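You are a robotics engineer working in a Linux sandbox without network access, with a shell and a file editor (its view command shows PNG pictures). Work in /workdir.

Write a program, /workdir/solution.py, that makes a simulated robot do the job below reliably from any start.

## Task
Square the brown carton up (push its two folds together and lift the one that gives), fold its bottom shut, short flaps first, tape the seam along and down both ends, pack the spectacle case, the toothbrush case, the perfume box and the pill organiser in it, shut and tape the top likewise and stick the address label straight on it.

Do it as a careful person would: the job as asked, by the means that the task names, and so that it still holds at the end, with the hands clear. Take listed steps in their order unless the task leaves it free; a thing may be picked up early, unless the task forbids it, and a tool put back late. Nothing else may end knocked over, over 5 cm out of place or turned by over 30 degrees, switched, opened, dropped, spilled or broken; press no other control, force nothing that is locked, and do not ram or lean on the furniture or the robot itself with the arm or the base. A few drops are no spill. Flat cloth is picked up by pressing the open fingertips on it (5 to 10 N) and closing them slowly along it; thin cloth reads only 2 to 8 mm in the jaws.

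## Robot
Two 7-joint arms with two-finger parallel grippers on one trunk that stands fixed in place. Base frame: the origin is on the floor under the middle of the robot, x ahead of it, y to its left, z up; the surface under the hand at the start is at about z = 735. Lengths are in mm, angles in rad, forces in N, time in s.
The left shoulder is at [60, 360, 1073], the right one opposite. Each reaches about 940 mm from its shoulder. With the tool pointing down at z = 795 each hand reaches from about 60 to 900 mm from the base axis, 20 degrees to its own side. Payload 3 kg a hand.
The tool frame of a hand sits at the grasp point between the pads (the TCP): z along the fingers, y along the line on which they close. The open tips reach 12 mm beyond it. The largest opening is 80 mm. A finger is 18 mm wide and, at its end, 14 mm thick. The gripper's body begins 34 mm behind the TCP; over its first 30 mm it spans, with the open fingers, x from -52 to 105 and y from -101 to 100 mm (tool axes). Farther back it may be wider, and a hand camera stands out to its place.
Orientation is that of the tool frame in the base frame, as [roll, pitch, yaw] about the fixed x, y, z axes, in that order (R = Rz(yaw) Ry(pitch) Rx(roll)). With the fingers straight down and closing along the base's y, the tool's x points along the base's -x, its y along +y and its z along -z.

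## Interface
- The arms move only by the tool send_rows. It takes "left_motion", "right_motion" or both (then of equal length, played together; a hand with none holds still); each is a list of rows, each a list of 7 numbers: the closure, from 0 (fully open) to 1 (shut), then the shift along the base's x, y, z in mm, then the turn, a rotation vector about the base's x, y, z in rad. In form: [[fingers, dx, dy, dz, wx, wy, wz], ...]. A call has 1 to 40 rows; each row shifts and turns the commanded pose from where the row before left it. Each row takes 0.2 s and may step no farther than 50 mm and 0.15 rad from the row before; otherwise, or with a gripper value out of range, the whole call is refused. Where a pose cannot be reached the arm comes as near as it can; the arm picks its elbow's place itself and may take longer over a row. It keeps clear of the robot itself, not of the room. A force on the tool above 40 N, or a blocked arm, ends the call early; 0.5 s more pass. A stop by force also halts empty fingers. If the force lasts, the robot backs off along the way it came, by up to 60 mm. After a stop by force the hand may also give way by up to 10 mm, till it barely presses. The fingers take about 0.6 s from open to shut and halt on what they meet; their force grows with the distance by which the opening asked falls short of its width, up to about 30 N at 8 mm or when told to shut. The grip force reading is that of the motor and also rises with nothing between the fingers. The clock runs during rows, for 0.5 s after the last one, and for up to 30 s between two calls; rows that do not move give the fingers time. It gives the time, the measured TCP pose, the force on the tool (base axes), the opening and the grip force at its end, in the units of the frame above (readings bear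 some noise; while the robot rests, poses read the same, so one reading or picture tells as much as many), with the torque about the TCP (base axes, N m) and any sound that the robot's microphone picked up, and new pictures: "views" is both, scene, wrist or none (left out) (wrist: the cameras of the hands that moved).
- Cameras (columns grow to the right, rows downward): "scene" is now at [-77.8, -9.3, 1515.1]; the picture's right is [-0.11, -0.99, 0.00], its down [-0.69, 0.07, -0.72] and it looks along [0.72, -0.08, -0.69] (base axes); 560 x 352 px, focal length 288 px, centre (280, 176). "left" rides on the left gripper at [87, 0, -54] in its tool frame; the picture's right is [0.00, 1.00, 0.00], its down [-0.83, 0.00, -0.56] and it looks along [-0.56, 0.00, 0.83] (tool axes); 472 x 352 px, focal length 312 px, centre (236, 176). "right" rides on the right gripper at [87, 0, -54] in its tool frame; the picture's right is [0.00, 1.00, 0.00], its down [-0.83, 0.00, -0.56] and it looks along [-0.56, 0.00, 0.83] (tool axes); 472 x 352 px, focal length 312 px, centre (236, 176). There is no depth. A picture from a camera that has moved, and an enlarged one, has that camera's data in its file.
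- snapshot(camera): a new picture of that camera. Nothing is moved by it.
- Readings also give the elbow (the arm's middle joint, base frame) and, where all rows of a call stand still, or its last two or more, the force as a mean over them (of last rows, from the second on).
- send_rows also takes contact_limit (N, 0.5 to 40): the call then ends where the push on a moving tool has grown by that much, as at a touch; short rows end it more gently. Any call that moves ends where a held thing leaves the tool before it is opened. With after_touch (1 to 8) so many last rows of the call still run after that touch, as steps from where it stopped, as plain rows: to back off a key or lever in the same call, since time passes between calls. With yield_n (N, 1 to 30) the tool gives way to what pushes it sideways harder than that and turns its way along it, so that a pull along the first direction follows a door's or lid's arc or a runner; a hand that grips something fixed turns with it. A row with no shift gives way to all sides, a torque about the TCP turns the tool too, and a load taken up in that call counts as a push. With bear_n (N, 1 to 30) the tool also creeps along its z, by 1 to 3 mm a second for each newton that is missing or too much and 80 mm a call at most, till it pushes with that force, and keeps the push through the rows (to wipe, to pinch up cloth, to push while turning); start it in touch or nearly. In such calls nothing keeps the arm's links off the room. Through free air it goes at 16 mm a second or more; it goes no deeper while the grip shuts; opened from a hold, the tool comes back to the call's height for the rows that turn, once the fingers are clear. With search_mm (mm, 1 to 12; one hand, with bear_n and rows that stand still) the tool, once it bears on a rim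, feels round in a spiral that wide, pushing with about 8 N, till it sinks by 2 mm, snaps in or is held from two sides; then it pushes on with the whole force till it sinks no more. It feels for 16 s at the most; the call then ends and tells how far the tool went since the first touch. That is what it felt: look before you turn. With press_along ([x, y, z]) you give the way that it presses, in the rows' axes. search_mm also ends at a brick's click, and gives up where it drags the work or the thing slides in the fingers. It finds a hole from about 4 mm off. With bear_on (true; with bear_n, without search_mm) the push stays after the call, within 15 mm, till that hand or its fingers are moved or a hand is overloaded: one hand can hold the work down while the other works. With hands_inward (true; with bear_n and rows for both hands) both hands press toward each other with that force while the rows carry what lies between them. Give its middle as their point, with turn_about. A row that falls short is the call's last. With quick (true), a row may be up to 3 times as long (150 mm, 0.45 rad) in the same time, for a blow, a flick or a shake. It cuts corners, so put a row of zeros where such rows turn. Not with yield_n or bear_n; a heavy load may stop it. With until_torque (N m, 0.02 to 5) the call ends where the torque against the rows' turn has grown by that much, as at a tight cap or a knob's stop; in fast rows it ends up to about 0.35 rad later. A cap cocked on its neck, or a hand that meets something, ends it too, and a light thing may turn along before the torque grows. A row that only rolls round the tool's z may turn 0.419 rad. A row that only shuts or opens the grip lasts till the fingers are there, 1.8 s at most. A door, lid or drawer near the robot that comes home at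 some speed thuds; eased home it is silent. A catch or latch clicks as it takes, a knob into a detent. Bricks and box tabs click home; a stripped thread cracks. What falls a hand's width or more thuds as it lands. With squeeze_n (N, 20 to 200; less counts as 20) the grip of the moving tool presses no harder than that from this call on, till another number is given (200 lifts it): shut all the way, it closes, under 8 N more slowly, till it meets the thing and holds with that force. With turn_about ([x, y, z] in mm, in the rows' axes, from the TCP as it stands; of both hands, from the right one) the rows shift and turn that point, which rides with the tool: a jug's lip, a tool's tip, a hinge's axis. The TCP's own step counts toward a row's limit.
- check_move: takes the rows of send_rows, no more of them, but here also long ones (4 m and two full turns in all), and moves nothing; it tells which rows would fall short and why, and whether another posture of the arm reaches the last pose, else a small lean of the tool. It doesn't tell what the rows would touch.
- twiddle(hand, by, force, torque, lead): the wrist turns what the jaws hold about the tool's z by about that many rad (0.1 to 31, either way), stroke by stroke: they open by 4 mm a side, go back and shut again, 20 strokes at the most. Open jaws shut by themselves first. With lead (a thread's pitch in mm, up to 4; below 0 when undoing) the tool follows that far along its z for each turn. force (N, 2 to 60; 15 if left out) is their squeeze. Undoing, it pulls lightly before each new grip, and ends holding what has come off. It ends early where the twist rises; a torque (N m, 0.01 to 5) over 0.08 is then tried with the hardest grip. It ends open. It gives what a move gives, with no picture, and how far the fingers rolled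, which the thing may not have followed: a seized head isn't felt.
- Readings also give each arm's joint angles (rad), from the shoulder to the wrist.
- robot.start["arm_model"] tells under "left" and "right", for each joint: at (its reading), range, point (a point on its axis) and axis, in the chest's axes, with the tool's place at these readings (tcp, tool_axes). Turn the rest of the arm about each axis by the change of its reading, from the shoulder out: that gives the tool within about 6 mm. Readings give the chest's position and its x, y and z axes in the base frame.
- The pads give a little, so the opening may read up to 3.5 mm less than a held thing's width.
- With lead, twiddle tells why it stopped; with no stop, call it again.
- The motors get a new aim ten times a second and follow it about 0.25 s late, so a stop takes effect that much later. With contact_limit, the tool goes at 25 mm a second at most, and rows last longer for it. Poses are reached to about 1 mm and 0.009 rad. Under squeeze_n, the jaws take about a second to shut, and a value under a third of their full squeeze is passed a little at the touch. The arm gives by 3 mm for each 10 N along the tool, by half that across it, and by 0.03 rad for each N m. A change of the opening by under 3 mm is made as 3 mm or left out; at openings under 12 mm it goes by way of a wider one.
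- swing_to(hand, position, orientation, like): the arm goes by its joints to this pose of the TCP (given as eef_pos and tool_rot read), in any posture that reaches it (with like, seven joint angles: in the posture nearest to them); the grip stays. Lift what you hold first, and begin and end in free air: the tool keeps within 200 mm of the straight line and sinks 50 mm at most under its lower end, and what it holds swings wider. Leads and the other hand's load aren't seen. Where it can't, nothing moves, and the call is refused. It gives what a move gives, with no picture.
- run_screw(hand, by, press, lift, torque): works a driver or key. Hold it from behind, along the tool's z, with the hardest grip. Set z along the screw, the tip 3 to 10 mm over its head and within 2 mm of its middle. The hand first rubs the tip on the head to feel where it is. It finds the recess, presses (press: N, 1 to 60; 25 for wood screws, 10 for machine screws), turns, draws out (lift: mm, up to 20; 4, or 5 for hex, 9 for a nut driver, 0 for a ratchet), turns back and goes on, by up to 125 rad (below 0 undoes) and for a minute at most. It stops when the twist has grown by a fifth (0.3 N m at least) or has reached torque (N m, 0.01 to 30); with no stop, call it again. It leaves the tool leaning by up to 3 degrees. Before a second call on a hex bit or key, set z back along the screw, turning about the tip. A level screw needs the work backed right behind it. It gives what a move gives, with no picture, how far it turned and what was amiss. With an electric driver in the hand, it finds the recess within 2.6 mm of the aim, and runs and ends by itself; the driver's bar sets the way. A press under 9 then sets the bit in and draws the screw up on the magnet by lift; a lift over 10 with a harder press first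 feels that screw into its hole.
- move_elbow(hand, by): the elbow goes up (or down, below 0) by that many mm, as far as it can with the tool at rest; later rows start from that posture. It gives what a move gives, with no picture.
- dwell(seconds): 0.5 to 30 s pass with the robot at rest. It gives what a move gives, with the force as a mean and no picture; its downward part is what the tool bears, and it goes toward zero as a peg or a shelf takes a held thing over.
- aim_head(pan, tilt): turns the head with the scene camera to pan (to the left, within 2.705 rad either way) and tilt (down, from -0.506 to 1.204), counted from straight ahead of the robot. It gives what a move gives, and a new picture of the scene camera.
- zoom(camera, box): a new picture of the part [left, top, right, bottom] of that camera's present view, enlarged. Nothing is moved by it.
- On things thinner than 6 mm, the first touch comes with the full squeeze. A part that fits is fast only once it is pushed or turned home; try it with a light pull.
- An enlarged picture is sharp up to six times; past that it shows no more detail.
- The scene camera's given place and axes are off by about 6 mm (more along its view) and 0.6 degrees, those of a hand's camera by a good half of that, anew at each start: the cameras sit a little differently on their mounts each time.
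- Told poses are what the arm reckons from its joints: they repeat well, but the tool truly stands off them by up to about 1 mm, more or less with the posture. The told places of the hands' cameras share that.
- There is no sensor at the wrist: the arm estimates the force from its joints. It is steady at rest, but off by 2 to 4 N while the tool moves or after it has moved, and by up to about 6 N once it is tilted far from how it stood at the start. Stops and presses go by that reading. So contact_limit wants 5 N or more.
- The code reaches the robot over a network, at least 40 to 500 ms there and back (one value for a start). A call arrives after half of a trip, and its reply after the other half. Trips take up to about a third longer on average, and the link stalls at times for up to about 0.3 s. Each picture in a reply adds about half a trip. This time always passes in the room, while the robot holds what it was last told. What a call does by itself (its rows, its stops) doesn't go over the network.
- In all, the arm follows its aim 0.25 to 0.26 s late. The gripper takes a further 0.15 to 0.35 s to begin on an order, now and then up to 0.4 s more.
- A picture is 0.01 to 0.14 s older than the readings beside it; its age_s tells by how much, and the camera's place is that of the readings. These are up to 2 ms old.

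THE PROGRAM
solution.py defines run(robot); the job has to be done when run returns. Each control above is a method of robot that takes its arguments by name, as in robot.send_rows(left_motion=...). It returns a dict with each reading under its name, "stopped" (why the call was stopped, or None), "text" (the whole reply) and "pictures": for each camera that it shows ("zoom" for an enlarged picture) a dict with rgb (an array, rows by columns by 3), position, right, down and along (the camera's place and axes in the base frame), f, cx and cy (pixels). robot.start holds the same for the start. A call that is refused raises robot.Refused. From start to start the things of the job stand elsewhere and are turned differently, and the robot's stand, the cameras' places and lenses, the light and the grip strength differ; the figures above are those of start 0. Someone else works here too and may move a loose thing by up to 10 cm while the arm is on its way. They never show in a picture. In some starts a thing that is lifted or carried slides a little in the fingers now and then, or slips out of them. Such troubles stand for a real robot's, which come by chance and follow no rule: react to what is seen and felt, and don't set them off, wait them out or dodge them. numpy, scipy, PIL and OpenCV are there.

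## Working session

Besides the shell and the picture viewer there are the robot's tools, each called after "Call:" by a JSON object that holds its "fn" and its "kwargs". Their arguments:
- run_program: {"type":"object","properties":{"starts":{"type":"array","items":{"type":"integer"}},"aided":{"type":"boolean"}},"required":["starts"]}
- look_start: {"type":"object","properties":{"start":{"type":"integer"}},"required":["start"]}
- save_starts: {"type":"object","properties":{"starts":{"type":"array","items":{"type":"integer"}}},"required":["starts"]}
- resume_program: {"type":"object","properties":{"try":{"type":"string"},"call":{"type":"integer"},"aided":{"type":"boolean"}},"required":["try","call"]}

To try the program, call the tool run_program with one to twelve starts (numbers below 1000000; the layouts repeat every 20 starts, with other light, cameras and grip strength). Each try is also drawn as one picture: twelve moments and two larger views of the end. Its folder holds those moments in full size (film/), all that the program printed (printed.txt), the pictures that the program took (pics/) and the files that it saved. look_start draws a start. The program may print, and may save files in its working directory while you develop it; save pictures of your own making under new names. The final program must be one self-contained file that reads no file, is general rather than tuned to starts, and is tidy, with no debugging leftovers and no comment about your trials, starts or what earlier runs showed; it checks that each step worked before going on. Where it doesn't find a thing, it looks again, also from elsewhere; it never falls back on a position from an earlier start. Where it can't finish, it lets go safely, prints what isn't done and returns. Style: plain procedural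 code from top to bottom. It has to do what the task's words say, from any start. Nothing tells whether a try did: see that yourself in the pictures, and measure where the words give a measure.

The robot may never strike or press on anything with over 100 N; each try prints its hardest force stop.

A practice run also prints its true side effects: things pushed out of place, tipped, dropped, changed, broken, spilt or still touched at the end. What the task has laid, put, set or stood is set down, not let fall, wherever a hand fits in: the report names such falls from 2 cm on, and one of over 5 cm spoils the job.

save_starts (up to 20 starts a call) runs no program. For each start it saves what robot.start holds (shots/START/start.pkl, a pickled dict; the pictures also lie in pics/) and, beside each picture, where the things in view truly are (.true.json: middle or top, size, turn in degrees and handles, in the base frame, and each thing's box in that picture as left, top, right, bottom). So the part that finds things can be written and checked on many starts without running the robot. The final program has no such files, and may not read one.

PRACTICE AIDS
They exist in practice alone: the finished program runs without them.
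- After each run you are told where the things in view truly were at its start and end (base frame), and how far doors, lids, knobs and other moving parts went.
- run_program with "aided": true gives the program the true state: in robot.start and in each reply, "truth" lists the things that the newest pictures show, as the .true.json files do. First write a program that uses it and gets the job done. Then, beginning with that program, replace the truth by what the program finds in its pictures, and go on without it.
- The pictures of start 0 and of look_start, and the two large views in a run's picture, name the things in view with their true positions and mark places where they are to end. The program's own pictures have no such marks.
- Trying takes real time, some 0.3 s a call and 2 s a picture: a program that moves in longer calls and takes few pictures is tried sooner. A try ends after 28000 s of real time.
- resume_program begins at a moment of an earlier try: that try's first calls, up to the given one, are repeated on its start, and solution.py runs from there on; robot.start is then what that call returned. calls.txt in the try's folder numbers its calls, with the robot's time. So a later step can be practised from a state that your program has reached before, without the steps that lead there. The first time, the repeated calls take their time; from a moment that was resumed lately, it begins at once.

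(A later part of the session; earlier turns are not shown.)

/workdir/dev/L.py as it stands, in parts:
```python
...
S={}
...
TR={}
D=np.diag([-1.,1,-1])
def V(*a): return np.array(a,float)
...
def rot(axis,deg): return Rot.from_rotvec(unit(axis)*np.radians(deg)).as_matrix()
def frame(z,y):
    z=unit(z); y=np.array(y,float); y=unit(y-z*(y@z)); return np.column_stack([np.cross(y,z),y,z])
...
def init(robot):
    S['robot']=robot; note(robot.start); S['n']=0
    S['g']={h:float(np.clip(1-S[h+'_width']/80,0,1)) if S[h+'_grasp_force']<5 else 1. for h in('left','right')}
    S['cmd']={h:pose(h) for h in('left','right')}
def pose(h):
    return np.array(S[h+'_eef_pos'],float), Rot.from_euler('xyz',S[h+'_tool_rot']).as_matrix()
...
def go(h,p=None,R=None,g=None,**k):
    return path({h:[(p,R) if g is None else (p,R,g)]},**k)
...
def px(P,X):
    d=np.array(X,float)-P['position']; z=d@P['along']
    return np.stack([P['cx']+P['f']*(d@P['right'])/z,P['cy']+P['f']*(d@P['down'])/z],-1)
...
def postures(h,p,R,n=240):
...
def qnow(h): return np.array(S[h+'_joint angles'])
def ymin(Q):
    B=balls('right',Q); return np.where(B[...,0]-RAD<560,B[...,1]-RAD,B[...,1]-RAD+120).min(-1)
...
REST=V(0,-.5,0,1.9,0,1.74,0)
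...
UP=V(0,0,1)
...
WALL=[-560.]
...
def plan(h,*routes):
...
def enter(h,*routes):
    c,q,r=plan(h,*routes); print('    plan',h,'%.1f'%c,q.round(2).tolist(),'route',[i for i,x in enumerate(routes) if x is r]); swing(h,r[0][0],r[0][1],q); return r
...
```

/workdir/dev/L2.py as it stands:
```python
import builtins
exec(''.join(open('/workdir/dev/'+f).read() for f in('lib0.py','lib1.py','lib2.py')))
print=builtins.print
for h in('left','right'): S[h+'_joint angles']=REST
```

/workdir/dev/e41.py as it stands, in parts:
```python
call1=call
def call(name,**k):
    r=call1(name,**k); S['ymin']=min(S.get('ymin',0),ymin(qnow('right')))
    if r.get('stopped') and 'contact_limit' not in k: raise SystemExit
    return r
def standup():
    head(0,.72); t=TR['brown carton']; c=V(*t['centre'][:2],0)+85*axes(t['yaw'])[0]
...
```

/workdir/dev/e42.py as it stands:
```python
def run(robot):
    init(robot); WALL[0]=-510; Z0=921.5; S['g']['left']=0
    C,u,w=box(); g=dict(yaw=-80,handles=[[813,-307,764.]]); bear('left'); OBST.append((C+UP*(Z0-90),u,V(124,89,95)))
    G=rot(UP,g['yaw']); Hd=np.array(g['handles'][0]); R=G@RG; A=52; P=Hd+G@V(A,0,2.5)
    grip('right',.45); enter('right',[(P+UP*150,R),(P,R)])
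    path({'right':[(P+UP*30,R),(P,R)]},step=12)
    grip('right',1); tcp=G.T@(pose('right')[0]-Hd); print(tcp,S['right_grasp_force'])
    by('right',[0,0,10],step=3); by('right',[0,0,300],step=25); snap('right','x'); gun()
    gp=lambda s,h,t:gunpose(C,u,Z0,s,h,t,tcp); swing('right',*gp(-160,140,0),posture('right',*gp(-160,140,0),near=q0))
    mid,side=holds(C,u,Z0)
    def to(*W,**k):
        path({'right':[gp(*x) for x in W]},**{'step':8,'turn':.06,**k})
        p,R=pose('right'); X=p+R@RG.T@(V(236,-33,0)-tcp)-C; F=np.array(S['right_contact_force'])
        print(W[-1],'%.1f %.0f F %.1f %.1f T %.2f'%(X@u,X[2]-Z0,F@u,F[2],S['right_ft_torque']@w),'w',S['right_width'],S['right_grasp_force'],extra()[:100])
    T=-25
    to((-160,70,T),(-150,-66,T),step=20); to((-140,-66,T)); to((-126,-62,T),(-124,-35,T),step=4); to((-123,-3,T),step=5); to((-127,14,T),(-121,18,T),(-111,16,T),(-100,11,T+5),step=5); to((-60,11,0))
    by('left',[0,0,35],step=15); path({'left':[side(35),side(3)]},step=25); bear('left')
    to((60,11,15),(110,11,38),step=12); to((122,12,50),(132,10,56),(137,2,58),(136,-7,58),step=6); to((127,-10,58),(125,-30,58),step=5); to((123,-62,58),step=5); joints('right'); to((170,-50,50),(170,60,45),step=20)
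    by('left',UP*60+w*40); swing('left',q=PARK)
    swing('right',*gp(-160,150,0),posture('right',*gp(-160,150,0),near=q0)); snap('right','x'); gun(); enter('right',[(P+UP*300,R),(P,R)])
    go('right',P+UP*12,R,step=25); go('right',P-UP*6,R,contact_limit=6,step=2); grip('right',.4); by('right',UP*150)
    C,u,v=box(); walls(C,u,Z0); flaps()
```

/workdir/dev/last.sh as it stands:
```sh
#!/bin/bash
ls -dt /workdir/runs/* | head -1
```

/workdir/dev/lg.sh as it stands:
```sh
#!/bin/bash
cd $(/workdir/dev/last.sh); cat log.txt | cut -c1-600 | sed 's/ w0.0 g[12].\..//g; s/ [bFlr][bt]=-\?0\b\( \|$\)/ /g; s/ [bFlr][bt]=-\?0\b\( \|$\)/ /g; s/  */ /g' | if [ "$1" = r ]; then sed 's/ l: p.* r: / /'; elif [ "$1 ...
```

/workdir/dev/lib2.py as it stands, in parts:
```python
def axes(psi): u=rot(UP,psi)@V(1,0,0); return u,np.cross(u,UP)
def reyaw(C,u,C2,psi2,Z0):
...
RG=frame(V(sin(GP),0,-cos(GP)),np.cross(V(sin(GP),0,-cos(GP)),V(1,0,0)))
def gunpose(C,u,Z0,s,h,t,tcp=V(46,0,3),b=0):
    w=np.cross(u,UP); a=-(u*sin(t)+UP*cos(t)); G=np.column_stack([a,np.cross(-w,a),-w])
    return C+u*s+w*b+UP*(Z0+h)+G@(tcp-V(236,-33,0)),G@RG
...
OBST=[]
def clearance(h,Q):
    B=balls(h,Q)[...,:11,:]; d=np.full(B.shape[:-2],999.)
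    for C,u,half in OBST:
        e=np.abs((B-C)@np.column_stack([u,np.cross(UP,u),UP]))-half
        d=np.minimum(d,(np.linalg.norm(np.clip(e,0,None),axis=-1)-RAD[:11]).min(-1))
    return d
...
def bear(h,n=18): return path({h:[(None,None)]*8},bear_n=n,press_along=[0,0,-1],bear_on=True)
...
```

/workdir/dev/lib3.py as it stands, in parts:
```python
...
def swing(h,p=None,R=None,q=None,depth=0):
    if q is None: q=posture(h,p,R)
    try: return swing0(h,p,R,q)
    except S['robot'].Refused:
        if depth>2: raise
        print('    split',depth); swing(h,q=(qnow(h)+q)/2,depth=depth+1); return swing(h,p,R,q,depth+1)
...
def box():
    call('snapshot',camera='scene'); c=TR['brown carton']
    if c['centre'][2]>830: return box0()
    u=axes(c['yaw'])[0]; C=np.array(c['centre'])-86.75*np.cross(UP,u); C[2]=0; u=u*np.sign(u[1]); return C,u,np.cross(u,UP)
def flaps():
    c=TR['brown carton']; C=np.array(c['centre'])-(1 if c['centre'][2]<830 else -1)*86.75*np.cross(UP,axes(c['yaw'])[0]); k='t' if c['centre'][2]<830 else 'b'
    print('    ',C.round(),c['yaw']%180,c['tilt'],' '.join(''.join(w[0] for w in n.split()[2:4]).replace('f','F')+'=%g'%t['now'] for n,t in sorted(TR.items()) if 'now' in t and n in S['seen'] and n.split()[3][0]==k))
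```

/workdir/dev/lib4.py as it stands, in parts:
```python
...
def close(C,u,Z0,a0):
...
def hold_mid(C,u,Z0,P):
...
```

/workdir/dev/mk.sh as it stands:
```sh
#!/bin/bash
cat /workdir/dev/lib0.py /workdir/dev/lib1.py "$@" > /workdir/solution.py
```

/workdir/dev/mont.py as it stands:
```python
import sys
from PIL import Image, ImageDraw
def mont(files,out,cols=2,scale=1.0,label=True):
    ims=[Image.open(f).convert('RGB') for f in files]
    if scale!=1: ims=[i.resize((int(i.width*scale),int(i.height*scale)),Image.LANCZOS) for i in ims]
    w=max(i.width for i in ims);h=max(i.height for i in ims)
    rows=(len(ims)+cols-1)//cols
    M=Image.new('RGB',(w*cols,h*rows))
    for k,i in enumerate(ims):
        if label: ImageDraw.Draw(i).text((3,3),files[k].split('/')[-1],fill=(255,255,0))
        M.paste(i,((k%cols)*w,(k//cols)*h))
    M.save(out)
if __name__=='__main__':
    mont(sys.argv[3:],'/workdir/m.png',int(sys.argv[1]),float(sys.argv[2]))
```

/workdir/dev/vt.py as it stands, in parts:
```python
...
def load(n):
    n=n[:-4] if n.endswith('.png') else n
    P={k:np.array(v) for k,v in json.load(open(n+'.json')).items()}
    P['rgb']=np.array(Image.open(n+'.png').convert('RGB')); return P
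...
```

View /workdir/m.png

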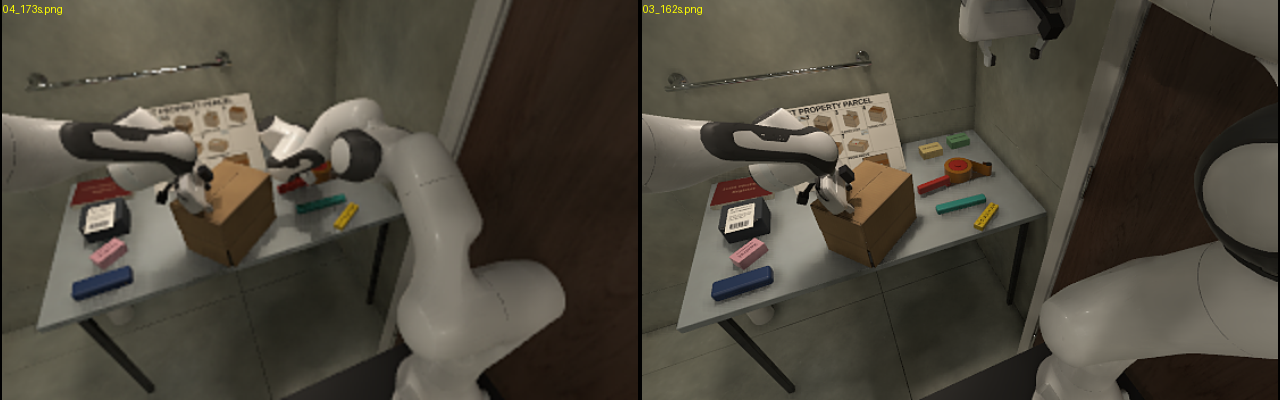

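```bash
cd /workdir; cat > /tmp/a.py <<'E'
exec(open('/workdir/dev/L2.py').read()); exec(open('/workdir/dev/lib3.py').read()); exec(open('/workdir/dev/lib4.py').read())
np.set_printoptions(precision=2,suppress=True,linewidth=200)
WALL[0]=-510
def TR_(T1,T2): return [(-160,70,T1),(-150,-66,T1),(-126,-62,T1),(-123,-3,T1),(-121,18,T1),(-100,11,T1+5),(-60,11,0),(60,11,15),(110,11,38),(122,12,T2-8),(137,2,T2),(123,-62,T2),(170,-50,T2-8),(170,60,T2-13)]
for Z0 in(921.5,839.5):
  for cx in(670,700):
    for cy in(-90,-50,-20,10):
        row=[]
        for psi in(120,128,136,144):
            C=V(cx,cy,0); u=axes(psi)[0]; OBST[:]=[(C+UP*(Z0-90),u,V(124,89,95))]
            G=rot(UP,-80); Hd=V(813,-307,764); R=G@RG; P=Hd+G@V(55,0,2.5)
            Q=postures('right',P,R,n=120); Q=Q[ymin(Q)>-500]; cl=clearance('right',Q).max()
            c,q,_=plan('right',[gunpose(C,u,Z0,*x,V(55,0,2)) for x in TR_(-20,58)])
            row.append('%d: clr %3d tape %5.1f'%(psi,cl,min(c,999)))
        print(Z0,cx,cy,' | '.join(row))
E
python3 /tmp/a.py
```

```text
921.5 670 -90 120: clr -26 tape   5.5 | 128: clr -36 tape   2.9 | 136: clr -33 tape  11.1 | 144: clr -17 tape  20.1
921.5 670 -50 120: clr   8 tape  12.9 | 128: clr   0 tape   3.4 | 136: clr   2 tape   5.3 | 144: clr  14 tape  13.1
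921.5 670 -20 120: clr  35 tape  13.1 | 128: clr  29 tape   3.1 | 136: clr  31 tape   3.9 | 144: clr  42 tape  13.1
921.5 670 10 120: clr  63 tape  13.3 | 128: clr  59 tape   9.6 | 136: clr  61 tape   4.5 | 144: clr  70 tape   9.8
921.5 700 -90 120: clr -40 tape   5.4 | 128: clr -27 tape   3.1 | 136: clr -12 tape   9.3 | 144: clr   0 tape  22.5
921.5 700 -50 120: clr   0 tape   7.8 | 128: clr   2 tape   3.2 | 136: clr  16 tape   6.3 | 144: clr  32 tape  15.4
921.5 700 -20 120: clr  29 tape  14.2 | 128: clr  31 tape   2.2 | 136: clr  41 tape   8.0 | 144: clr  56 tape  12.4
921.5 700 10 120: clr  59 tape  14.0 | 128: clr  60 tape   9.6 | 136: clr  68 tape   3.4 | 144: clr  81 tape  11.7
839.5 670 -90 120: clr  39 tape   5.4 | 128: clr  37 tape  10.5 | 136: clr  38 tape  24.6 | 144: clr  42 tape  39.9
839.5 670 -50 120: clr  54 tape  11.1 | 128: clr  49 tape   6.9 | 136: clr  50 tape  19.3 | 144: clr  57 tape  34.3
839.5 670 -20 120: clr  71 tape  20.2 | 128: clr  66 tape   4.5 | 136: clr  68 tape  15.7 | 144: clr  75 tape  31.6
839.5 670 10 120: clr  92 tape  26.3 | 128: clr  88 tape   6.3 | 136: clr  90 tape  11.3 | 144: clr  97 tape  25.9
839.5 700 -90 120: clr  37 tape   5.4 | 128: clr  39 tape  11.6 | 136: clr  44 tape  26.9 | 144: clr  49 tape  40.5
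839.5 700 -50 120: clr  49 tape  12.3 | 128: clr  51 tape   7.4 | 136: clr  58 tape  22.3 | 144: clr  68 tape  37.5
839.5 700 -20 120: clr  66 tape  22.9 | 128: clr  68 tape   4.6 | 136: clr  75 tape  16.7 | 144: clr  86 tape  32.1
839.5 700 10 120: clr  88 tape  26.1 | 128: clr  89 tape   6.2 | 136: clr  96 tape  11.9 | 144: clr 107 tape  30.6
```

```bash
cd /workdir; cat runs/065_start16/calls.txt | tr '\n' ';' | cut -c1-2200; echo; cat runs/065_start16/log.txt | cut -c1-200 | head -40
```

```text
1 1.1 s aim_head;2 2.5 s send_rows;3 5.7 s swing_to;4 7.1 s send_rows;5 10.7 s swing_to;6 12.5 s send_rows;7 14.1 s send_rows;8 17.1 s send_rows;9 18.9 s send_rows;10 22.6 s send_rows;11 25.6 s send_rows;12 30.2 s send_rows;13 33.6 s send_rows;14 35.2 s send_rows;15 39.8 s send_rows;16 41.1 s send_rows;17 43.9 s swing_to;18 46.8 s swing_to;19 46.9 s snapshot;20 47.0 s snapshot;21 48.8 s send_rows;22 54.0 s swing_to;23 55.9 s send_rows;24 59.6 s swing_to;25 61.2 s send_rows;26 65.7 s send_rows;27 68.4 s send_rows;28 73.7 s swing_to;29 77.4 s swing_to;30 77.5 s snapshot;31 77.6 s snapshot;32 80.0 s send_rows;33 82.3 s swing_to;34 83.8 s send_rows;35 85.4 s send_rows;36 90.8 s send_rows;37 92.4 s send_rows;38 93.4 s send_rows;39 96.6 s swing_to;40 96.7 s snapshot;41 96.8 s snapshot;42 97.6 s send_rows;43 98.8 s send_rows;44 102.7 s swing_to;45 108.2 s swing_to;46 111.1 s send_rows;47 113.3 s send_rows;48 116.0 s send_rows;49 118.6 s send_rows;50 120.0 s send_rows;51 121.8 s send_rows;52 124.0 s send_rows;53 128.4 s send_rows;54 131.6 s send_rows;55 132.6 s send_rows;56 134.6 s send_rows;57 136.4 s send_rows;58 139.4 s send_rows;59 141.1 s send_rows;60 143.3 s send_rows;61 144.7 s send_rows;62 144.8 s snapshot;63 144.9 s snapshot;64 145.7 s send_rows;65 147.3 s send_rows;66 150.9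 s swing_to;67 153.1 s send_rows;68 155.2 s send_rows;69 157.2 s send_rows;70 160.5 s swing_to;71 160.6 s snapshot;72 160.7 s snapshot;73 162.1 s aim_head;

    plan left 0.5 [0.42, 0.74, -0.23, 1.62, 0.36, 0.81, -1.57] route [0]
    plan right 0.7 [0.64, 0.81, -0.61, 1.64, 0.75, 0.91, -1.88] route [0]
push -0.4 ymin -350
push 10.7 ymin -345
push 8.4 ymin -347
push 2.2 ymin -341
push 0.5 ymin -420
push 1.0 ymin -453
push 1.9 ymin -453
push 1.8 ymin -446
push 0.1 ymin -446
push -0.9 ymin -479
push -0.9 ymin -479
     [674. -21. 871.] 53.0 90 
    plan left 1.5 [-0.21, 0.84, 0.82, 1.13, -0.34, 1.43, -3.3] route [0]
    plan right 0.4 [0.76, -0.05, -0.35, 2.28, 0.16, 0.7, -2.2] route [0]
[26] short t=65.7 l: p[703.1  58.4 916.5] F[-0.6  0.   7.1] w0.0 g16.5 r: p[606.1 -69.4 916.5] F[-1.  -0.9  8.1] w0.0 g16.3 
     [673. -21. 871.] 54.0 90 bb=-0.1 Fb=-0 lb=63.4 rb=59.8
-492.62675129266165
    plan right 0.1 [0.6, 0.39, 0.03, 1.57, -0.01, 1.18, -0.31] route [3]
     [688. -76. 871.] 128.0 90 
    plan left 3.5 [-0.74, 0.31, 1.2, 2.19, 2.29, 0.48, 0.37] route [0]
    plan right 3.2 [-0.24, 0.46, 0.59, 1.73, -0.14, 0.62, -3.46] route [0]
[46] short t=111.1 l: p[658.3  26.  986.3] F[ 0.3  0.  -0.5] w0.0 g16.9 r: p[ 729.2 -108.   991.5] F[-0.3 -0.1 -0.2] w80.0 g0.0 
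     [688. -76. 871.] 128.0 90 bb=-0.1 Fb=0.2 lb=63.3 rb=59.6
[47] short t=113.3 l: p[659.3  25.2 926.4] F[0.6 0.  5. ] w0.0 g16.8 r: p[709.8 -89.5 964.9] F[-0.1 -1.3  2.4] w80.0 g0.1 
     [688. -77. 871.] 128.0 90 bb=-0.1 Fb=-0.1 lb=100.2
[48] short t=116.0 l: p[659.1  25.7 925.5] F[0.5 0.3 3.7] w0.0 g16.6 r: p[691.4 -72.6 931. ] F[ 1.1 -0.8  3.8] w80.0 g0.0 
     [682. -70. 871.] 127.0 90 bb=-0.1 Fb=-0.1 lb=98.8
[50] pinch t=120.0 l: p[695.4  55.9 991.2] F[ 0.7  0.3 -0.6] w3.5 g20.5 r: p[691.3 -72.7 931.1] F[-1.2 -1.4  4.4] w80.0 g0.1 
     [682. -70. 871.] 127.0 90 bb=-0.1 Fb=-0.1 lb=92.5
[51] long1 t=121.8 l: p[670.7  37.4 985.1] F[2.5 3.4 1.9] w3.5 g21.1 r: p[690.9 -73.3 931. ] F[-2.3 -2.9  4. ] w80.0 g0.1 
     [680. -70. 871.] 128.0 90 bb=24.8 Fb=-0.1 lb=92.6
[52] long1 t=124.0 l: p[645.8  18.1 956.3] F[2.3 0.8 1.6] w3.5 g21.5 r: p[691.1 -73.3 931. ] F[-0.8 -1.7  4.3] w80.0 g0.1 
     [681. -70. 871.] 128.0 90 bb=60.4 Fb=-0.1 lb=92.6
[53] over2 t=128.4 l: p[645.7  17.4 956.6] F[2.5 0.  0.8] w3.5 g21.3 r: p[606.7 -76.1 996.6] F[-0.5 -0.4  2.2] w80.0 g0.1 
     [681. -71. 871.] 128.0 90 bb=60.5 Fb=-1.4 lb=86.8 rb=89.1
[54] long2 t=131.6 l: p[646.3  19.1 955.9] F[2.9 4.3 0.3] w3.5 g21.0 r: p[658.  -36.2 973.5] F[ 0.9 -1.3  8.7] w80.0 g0.1 
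     [684. -69. 871.] 129.0 90 bb=60.9 Fb=51.3 lb=88.5
[57] both t=136.4 l: p[613.4  59.3 956. ] F[ 1.2 -0.5 -0.1] w20.3 g0.0 r: p[659.9 -34.7 945.8] F[ 0.1 -1.7 18.2] w78.9 g0.1 
```

```bash
cd /workdir; python3 - <<'E'
s=open('dev/e42.py').read()
s=s.replace("def run(robot):\n    init(robot); WALL[0]=-510; Z0=921.5; S['g']['left']=0\n","def tapeit(Z0):\n").replace("; bear('left'); OBST.append((C+UP*(Z0-90),u,V(124,89,95)))","; OBST[:]=[(C+UP*(Z0-90),u,V(124,89,95))]").replace("A=52","A=56")
h='''call1=call
def call(name,**k):
    r=call1(name,**k); S['ymin']=min(S.get('ymin',0),ymin(qnow('right')))
    if r.get('stopped') and 'contact_limit' not in k: raise SystemExit
    return r
'''
open('dev/lib6.py','w').write(h+s)
open('dev/e43.py','w').write('''def run(robot):
    init(robot); WALL[0]=-510; Z0=921.5
    C,u,w=box(); reyaw(C,u,V(690,-25,0),127,Z0); C,u,w=box(); flaps()
    P=close(C,u,Z0,0); C,u,w=box(); hold_mid(C,u,Z0,P); print('HELD',S['n']); tapeit(Z0)
''')
E
dev/mk.sh dev/lib2.py dev/lib3.py dev/lib4.py dev/lib6.py dev/e43.py; python3 dev/fake.py dev/lib2.py,dev/lib3.py,dev/lib4.py,dev/lib6.py,dev/e43.py 690 -25 127 2>&1 | tail -20
```

```text
    plan right 0.2 [0.36, 0.25, 0.12, 1.77, -0.03, 1.12, 1.41] route [6]
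    plan left 0.9 [-0.18, 0.09, 0.48, 2.29, 2.14, 0.73, 0.63] route [0]
    plan right 0.9 [-0.18, 0.52, 0.62, 1.65, -0.26, 0.64, -3.3] route [0]
  !! call 29 arms 11 balls (np.int64(13), np.int64(10))
  !! call 30 arms 13 balls (np.int64(13), np.int64(10))
plan side 3.026608651853984 [-0.3  1.1  1.   1.2 -0.1  1.3 -1.8]
    plan right 2.3 [-0.06, 0.86, 0.24, 1.22, -0.75, 1.15, -1.31] route [0]
  !! call 64 right miss 0 joint 6 margin 0.02 ymin -263
  !! call 65 right miss 0 joint 6 margin 0.05 ymin -245
  !! call 66 right miss 0 joint 6 margin 0.09 ymin -238
  !! call 67 right miss 0 joint 6 margin -0.01 ymin -284
  !! call 67 arms 15 balls (np.int64(3), np.int64(7))
  !! call 68 arms 3 balls (np.int64(3), np.int64(7))
    plan right 2.8 [-0.03, 0.74, 0.24, 1.05, -0.66, 1.39, -1.47] route [0]
```

Call:
{"fn": "resume_program", "kwargs": {"try": "065_start16", "call": 29, "aided": true}}

```text
start 16: the program crashed; ended at 240 s after 80 calls; force stops 0; side effects: none; picture: runs/069_start16/film.png
truly, at the start (base frame, mm): brown carton middle [737.0, 53.0, 737.0], turned -90.0 degrees; spectacle case middle [622.0, 313.0, 752.0], turned -88.0 degrees; brown carton inside top [692.0, 53.0, 823.0], turned -90.0 degrees; toothbrush case middle [692.0, -372.0, 748.0], turned -92.0 degrees; perfume box middle [729.0, 304.0, 753.0], turned 129.0 degrees; pill organiser middle [603.0, -428.0, 746.0], turned 126.0 degrees; address label middle [837.0, 313.0, 810.0], turned -90.0 degrees; brown carton back bottom flap middle [643.0, -117.0, 747.0], turned to 0.0 degrees (shut 90.0, open 0.0); brown carton back wall middle [737.0, -117.0, 747.0], turned to 178.0 degrees (shut 90.0, open 0.0); brown carton back top flap middle [831.0, -117.0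, 747.0], turned to 0.0 degrees (shut 90.0, open 0.0); brown carton left bottom flap middle [647.0, 88.0, 744.0], turned to 0.0 degrees (shut 90.0, open 0.0); brown carton front bottom flap middle [643.0, 53.0, 737.0], turned to 0.0 degrees (shut 90.0, open 0.0); red tape gun middle [846.0, -396.0, 764.0], turned -80.0 degrees; brown carton left wall middle [737.0, 88.0, 744.0], turned to 2.0 degrees (shut 90.0, open 0.0); label feeder middle [863.0, 313.0, 772.0], turned -90.0 degrees
truly, at the end (base frame, mm): brown carton middle [627.0, -70.0, 871.0], turned -49.0 degrees; brown carton inside top [692.0, -13.0, 916.0], turned -49.0 degrees; toothbrush case middle [692.0, -372.0, 748.0], turned -92.0 degrees; perfume box middle [729.0, 304.0, 753.0], turned 129.0 degrees; pill organiser middle [603.0, -428.0, 746.0], turned 126.0 degrees; address label middle [837.0, 313.0, 810.0], turned -90.0 degrees; brown carton left wall middle [612.0, 79.0, 871.0], turned to 90.0 degrees (shut 90.0, open 0.0); red tape gun middle [847.0, -402.0, 764.0], turned -80.0 degrees; brown carton left bottom flap middle [641.0, 47.0, 918.0], turned to 90.0 degrees (shut 90.0, open 0.0); brown carton left top flap middle [612.0, 79.0, 782.0], turned to 0.0 degrees (shut 90.0, open 0.0); brown carton back bottom flap middle [725.0, 16.0, 922.0], turned to 90.3 degrees (shut 90.0, open 0.0); brown carton front bottom flap middle [659.0, -42.0, 922.0], turned to 90.2 degrees (shut 90.0, open 0.0); brown carton back wall middle [758.0, 44.0, 871.0], turned to 90.0 degrees (shut 90.0, open 0.0); pack of tie-on tags middle [1052.0, -382.0, 752.0], turned -87.0 degrees; brown carton back top flap middle [757.0, 43.0, 778.0], turned to 2.1 degrees (shut 90.0, open 0.0); brown carton front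 top flap middle [627.0, -70.0, 778.0], turned to 0.4 degrees (shut 90.0, open 0.0)
truly, parts that move: brown carton back bottom flap turns from 90 (shut) to 0 (open) degrees: 0 at the start, -0.2 to 90.3 on the way, 90.3 at the end; brown carton back wall turns from 90 (shut) to 0 (open) degrees: 178 at the start, 50.8 to 178 on the way, 90 at the end; brown carton back top flap turns from 90 (shut) to 0 (open) degrees: 0 at the start, 0 to 2.5 on the way, 2.1 at the end; brown carton left bottom flap turns from 90 (shut) to 0 (open) degrees: 0 at the start, 0 to 123.6 on the way, 90 at the end; brown carton front bottom flap turns from 90 (shut) to 0 (open) degrees: 0 at the start, -1.5 to 90.3 on the way, 90.2 at the end; brown carton left wall turns from 90 (shut) to 0 (open) degrees: 2 at the start, 2 to 129.2 on the way, 90 at the end; brown carton left top flap turns from 90 (shut) to 0 (open) degrees: 0 at the start, 0 to 0 on the way, 0 at the end; brown carton front top flap turns from 90 (shut) to 0 (open) degrees: 0 at the start, -0.2 to 2.1 on the way, 0.4 at the end
Traceback (most recent call last):
  File "solution.py", line 445, in run
    P=close(C,u,Z0,0); C,u,w=box(); hold_mid(C,u,Z0,P); print('HELD',S['n']); tapeit(Z0)
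                                                                              ~~~~~~^^^^
  File "solution.py", line 441, in tapeit
    C,u,v=box(); walls(C,u,Z0); flaps()
                 ~~~~~^^^^^^^^
  File "solution.py", line 263, in walls
    swing(h,*P); pic=snap(h,'w'+h); a,b=np.meshgrid(np.linspace(-60,60,180),np.linspace(20,-110,195))
    ~~~~~^^^^^^
  File "solution.py", line 283, in swing
    try: return swing0(h,p,R,q)
                ~~~~~~^^^^^^^^^
  File "solution.py", line 144, in swing
    r=call('swing_to',hand=h,position=[float(v) for v in p],orientation=[float(v) for v in Rot.from_matrix(R).as_euler('xyz')],like=[float(v) for v in q])
                                                                                                                                                       ^
TypeError: 'NoneType' object is not iterable
```

```bash
cd /workdir; dev/lg.sh r | grep -v '^\[\|^ \[' | cut -c1-250
```

```text
 plan right 0.1 [0.6, 0.38, 0.03, 1.58, -0.01, 1.18, -0.31] route [3]
 plan left 0.9 [-0.16, 0.09, 0.46, 2.29, 2.14, 0.73, 0.63] route [0]
 plan right 0.9 [-0.18, 0.52, 0.62, 1.66, -0.26, 0.64, -3.3] route [0]
plan side 2.3586348077053803 [-0.3 0.9 0.8 1.4 0.2 1.2 -1.9]
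HELD 43
 plan right 0.9 [-0.06, 0.86, 0.24, 1.22, -0.75, 1.15, -1.31] route [0]
 G [846.0, -396.0, 1074.0] -80.0 1 in tool: centre [ 31.8 -17. 19.9] handle [-50.1 -0.5 -24.5] T [0.57, -0.21, 0.06]
(-150, -66, -25) -150.6 -65 F -0.6 -3.5 T -0.28 w 22.0 21.5 
(-140, -66, -25) -140.2 -65 F -1.9 -3.7 T -0.27 w 22.0 21.5 
(-124, -35, -25) -129.2 -36 F -4.8 -5.9 T -0.82 w 22.6 20.6 
(-123, -3, -25) -128.6 -3 F -3.9 -7.4 T -0.92 w 22.6 20.9 heard: rip
(-100, 11, -20) -98.8 14 F -1.4 0.6 T 0.11 w 22.0 21.5 heard: rip
(-60, 11, 0) -59.3 13 F -1.6 2.6 T 0.03 w 22.0 20.9 heard: rip, rip
(110, 11, 38) 108.9 13 F 0.0 1.8 T -0.49 w 22.0 20.6 heard: rip, rip, rip, rip
(136, -7, 58) 135.7 -7 F -1.5 -4.5 T 0.02 w 22.0 20.5 
(125, -30, 58) 128.6 -30 F 3.7 -1.4 T 0.43 w 22.9 21.0 
(123, -62, 58) 126.3 -64 F 2.8 -3.0 T 0.45 w 23.2 20.9 heard: rip
 q r [2.03, 1.41, -1.23, 1.71, 2.13, -0.12, -1.71] ymin -231
(170, 60, 45) 169.9 61 F -0.1 -5.6 T -0.15 w 22.9 21.2 heard: snap
 G [812.0, -188.0, 1218.0] -139.0 55 in tool: centre [ 40. -17.2 -2.8] handle [-53.1 -0.2 8.1] T [0.24, -0.7, -0.13]
 plan right 0.9 [-0.03, 0.74, 0.24, 1.05, -0.66, 1.39, -1.47] route [0]
                                                                              ~~~~~~^^^^
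  File "solution.py", line 441, in tapeit
    C,u,v=box(); walls(C,u,Z0); flaps()
                 ~~~~~^^^^^^^^
  File "solution.py", line 263, in walls
    swing(h,*P); pic=snap(h,'w'+h); a,b=np.meshgrid(np.linspace(-60,60,180),np.linspace(20,-110,195))
```

```bash
cd /workdir; ls runs/069_start16/ runs/069_start16/film runs/069_start16/pics | head -60 | tr '\n' ' '; grep -v "^\[\|^     \[" runs/069_start16/log.txt | tail -22 | cut -c1-200 | head -0; python3 dev/mont.py 2 1 $(ls runs/069_start16/film/*.png | tail -6)
```

```text
runs/069_start16/: calls.txt film film.png log.txt pics printed.txt solution.py wleft.json wleft.png x.json x.png  runs/069_start16/film: 00_0s.png 01_23s.png 02_54s.png 03_77s.png 04_95s.png 05_111s.png 06_122s.png 07_143s.png 08_159s.png 09_168s.png 10_215s.png 11_240s.png  runs/069_start16/pics: 042_scene.json 042_scene.png 043_scene.json 043_scene.png 054_scene.json 054_scene.png 055_scene.json 055_scene.png 061_scene.json 061_scene.png 062_scene.json 062_scene.png 063_scene.json 063_scene.png 065_scene.json 065_scene.png 066_scene.json 066_scene.png 067_scene.json 067_scene.png 068_scene.json 068_scene.png 069_scene.json 069_scene.png 072_scene.json 072_scene.png 076_scene.json 076_scene.png 077_scene.json 077_scene.png 078_scene.json 078_scene.png 
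```

View /workdir/m.png

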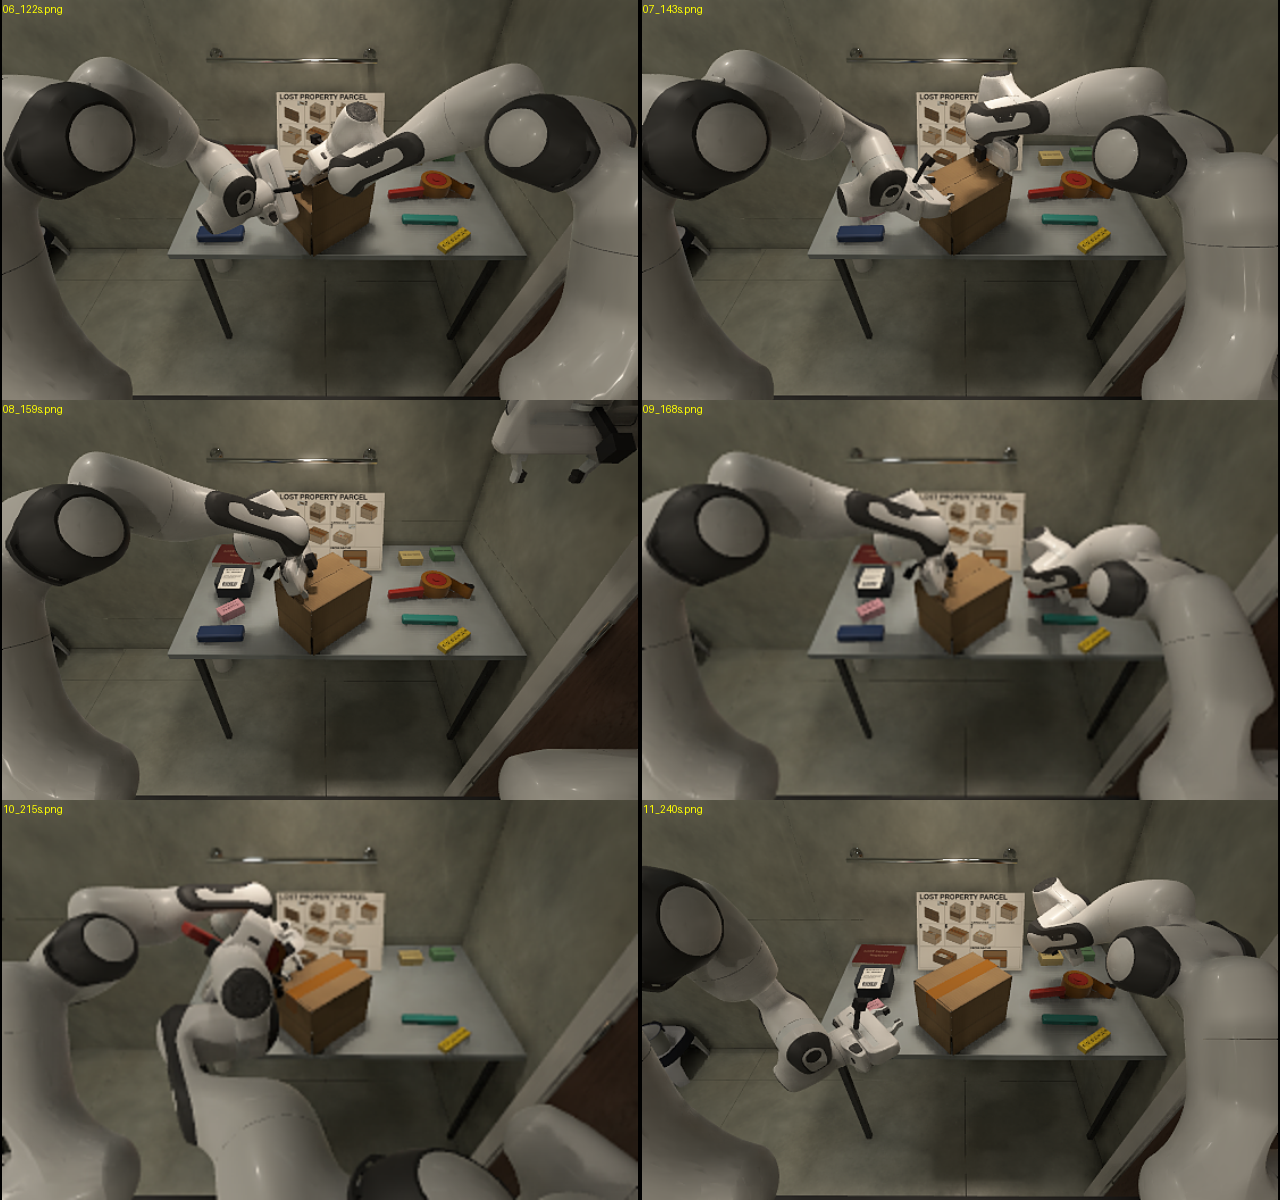

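```bash
cd /workdir; python3 - <<'E'
from PIL import Image
a=Image.open('runs/069_start16/wleft.png'); b=Image.open('runs/069_start16/film/11_240s.png').crop((255,130,395,270)).resize((352,352),Image.LANCZOS); c=Image.open('runs/069_start16/x.png')
m=Image.new('RGB',(472*2+352,352)); m.paste(a,(0,0)); m.paste(b,(472,0)); m.paste(c,(824,0)); m.save('m.png')
E
```

```text
(no output)
```

View /workdir/m.png

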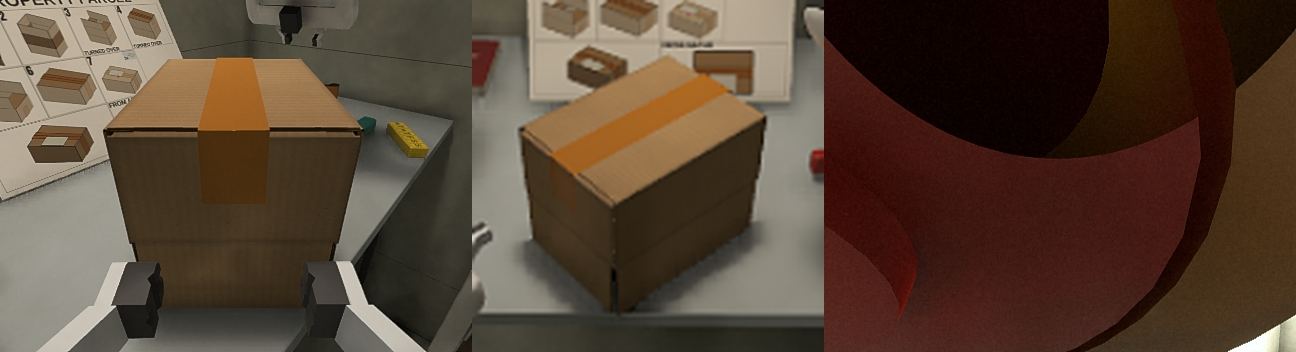

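```bash
cd /workdir; cat > dev/e44.py <<'E'
import pickle
def run(robot):
    init(robot); WALL[0]=-510; D={'pics':[]}
    def take(tag,r,cam):
        D['pics'].append(dict(r['pictures'][cam],tag=tag,q={h:qnow(h) for h in('left','right')},w={h:S[h+'_width'] for h in('left','right')},pose={h:pose(h) for h in('left','right')}))
    for h in('left','right'): swing(h,q=REST)
    r=call('aim_head',pan=0,tilt=.72); take('scene',r,'scene'); P=r['pictures']['scene']
    if 'brown carton' in TR: t=TR['brown carton']; c=V(*t['centre'][:2],742)+85*axes(t['yaw'])[0]
    else: c=V(710,-100,742)
    def zoom(tag,X,half):
        u,v=px(P,X); w=half*P['f']/((X-P['position'])@P['along']); h=w*352/560
        take(tag,call('zoom',camera='scene',box=[int(u-w),int(v-h),int(u+w),int(v+h)]),'zoom')
    zoom('zc',c,330); zoom('zl',c+V(50,330,20),330); zoom('zr',c+V(50,-370,10),330)
    for h,sg in(('left',1),('right',-1)):
        R=[]
        for az,z in((195,1080),(140,1130),(80,1060)):
            o=axes(az*sg)[0]; R.append((V(c[0],c[1],z)+200*o,frame(-UP,np.cross(-UP,o))))
        enter(h,R[::-1])
        for i,x in enumerate(R[::-1]):
            if i: go(h,*x)
            take(h,call('snapshot',camera=h),h)
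        swing(h,q=REST)
    D['truth']=dict(TR); D['ymin']=S['ymin']; pickle.dump(D,open('survey.pkl','wb')); print(S['ymin'],S['time_s'])
E
dev/mk.sh dev/lib2.py dev/lib3.py dev/lib4.py dev/lib6.py dev/e44.py
```

```text
(no output)
```

Call:
{"fn": "run_program", "kwargs": {"starts": [0], "aided": true}}

```text
start 0: the program ran to its end; ended at 27 s after 20 calls; force stops 0; side effects: none; picture: runs/070_start0/film.png
truly, at the start (base frame, mm): brown carton middle [703.0, -30.0, 737.0], turned -99.0 degrees; spectacle case middle [616.0, 215.0, 752.0], turned -89.0 degrees; brown carton inside top [659.0, -24.0, 823.0], turned -99.0 degrees; toothbrush case middle [669.0, -424.0, 748.0], turned -88.0 degrees; perfume box middle [706.0, 298.0, 753.0], turned -166.0 degrees; pill organiser middle [606.0, -430.0, 746.0], turned 81.0 degrees; address label middle [848.0, 165.0, 810.0], turned -89.0 degrees; brown carton back bottom flap middle [585.0, -184.0, 747.0], turned to 0.0 degrees (shut 90.0, open 0.0); brown carton back wall middle [678.0, -198.0, 747.0], turned to 178.0 degrees (shut 90.0, open 0.0); brown carton back top flap middle [770.0, -212.0, 747.0], turned to 0.0 degrees (shut 90.0, open 0.0); brown carton front bottom flap middle [610.0, -16.0, 737.0], turned to 0.0 degrees (shut 90.0, open 0.0); brown carton left bottom flap middle [619.0, 18.0, 744.0], turned to 0.0 degrees (shut 90.0, open 0.0); label feeder middle [874.0, 165.0, 772.0], turned -89.0 degrees; brown carton left wall middle [708.0, 4.0, 744.0], turned to 2.0 degrees (shut 90.0, open 0.0); brown carton front top flap middle [796.0, -44.0, 737.0], turned to 0.0 degrees (shut 90.0, open 0.0); brown carton left top flap middle [797.0, -9.0, 744.0],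 turned to 0.0 degrees (shut 90.0, open 0.0)
truly, at the end (base frame, mm): spectacle case middle [616.0, 215.0, 752.0], turned -89.0 degrees; brown carton inside top [659.0, -24.0, 823.0], turned -99.0 degrees; toothbrush case middle [669.0, -424.0, 748.0], turned -88.0 degrees; perfume box middle [706.0, 298.0, 753.0], turned -166.0 degrees; pill organiser middle [606.0, -430.0, 746.0], turned 81.0 degrees; address label middle [848.0, 165.0, 810.0], turned -89.0 degrees
truly, parts that move: brown carton back bottom flap turns from 90 (shut) to 0 (open) degrees: 0 at the start, 0 to 0 on the way, 0 at the end; brown carton back wall turns from 90 (shut) to 0 (open) degrees: 178 at the start, 178 to 178 on the way, 178 at the end; brown carton back top flap turns from 90 (shut) to 0 (open) degrees: 0 at the start, 0 to 0 on the way, 0 at the end; brown carton front bottom flap turns from 90 (shut) to 0 (open) degrees: 0 at the start, 0 to 0 on the way, 0 at the end; brown carton left bottom flap turns from 90 (shut) to 0 (open) degrees: 0 at the start, 0 to 0 on the way, 0 at the end; brown carton left wall turns from 90 (shut) to 0 (open) degrees: 2 at the start, 2 to 2 on the way, 2 at the end; brown carton front top flap turns from 90 (shut) to 0 (open) degrees: 0 at the start, 0 to 0 on the way, 0 at the end; brown carton left top flap turns from 90 (shut) to 0 (open) degrees: 0 at the start, 0 to 0 on the way, 0 at the end
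```

```bash
cd /workdir; dev/lg.sh; python3 - <<'E'
import pickle,glob,numpy as np
from PIL import Image
D=pickle.load(open(sorted(glob.glob('runs/*/survey.pkl'))[-1],'rb'))
m=Image.new('RGB',(1420,352*3+0))
P=D['pics']
for i,p in enumerate(P[1:4]): m.paste(Image.fromarray(p['rgb']).resize((472,297)),(473*i,0))
for i,p in enumerate(P[4:]): m.paste(Image.fromarray(p['rgb']),(473*(i%3),300+352*(i//3)))
m.crop((0,0,1420,1004)).save('m.png'); print({k:v for k,v in P[1].items() if k not in('rgb','q','pose')}); print(list(D['truth']))
E
```

```text
 plan left 0.2 [0.29, 0.57, 0.15, 1.28, -0.08, 1.29, -1.31] route [0]
 plan right 0.2 [0.09, 0.37, -0.02, 1.59, 0.01, 1.18, -1.68] route [0]
-493.6274199741663 27.3
{'position': array([ -75.5,   -0. , 1518.5]), 'right': array([-1.e-04, -1.e+00,  0.e+00]), 'down': array([-0.6603,  0.    , -0.751 ]), 'along': array([ 0.751 ,  0.    , -0.6603]), 'f': 921.3, 'cx': 185.6, 'cy': 112.0, 'age_s': 0.031, 'tag': 'zc', 'w': {'left': 80.1, 'right': 80.1}}
['brown carton', 'spectacle case', 'brown carton inside', 'toothbrush case', 'perfume box', 'pill organiser', 'address label', 'brown carton back bottom flap', 'brown carton back wall', 'brown carton back top flap', 'brown carton front bottom flap', 'brown carton left bottom flap', 'label feeder', 'brown carton left wall', 'brown carton front top flap', 'brown carton left top flap', 'brown carton right bottom flap', 'red tape gun', 'leaflet', 'brown carton right top flap', 'brown carton right wall']
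```

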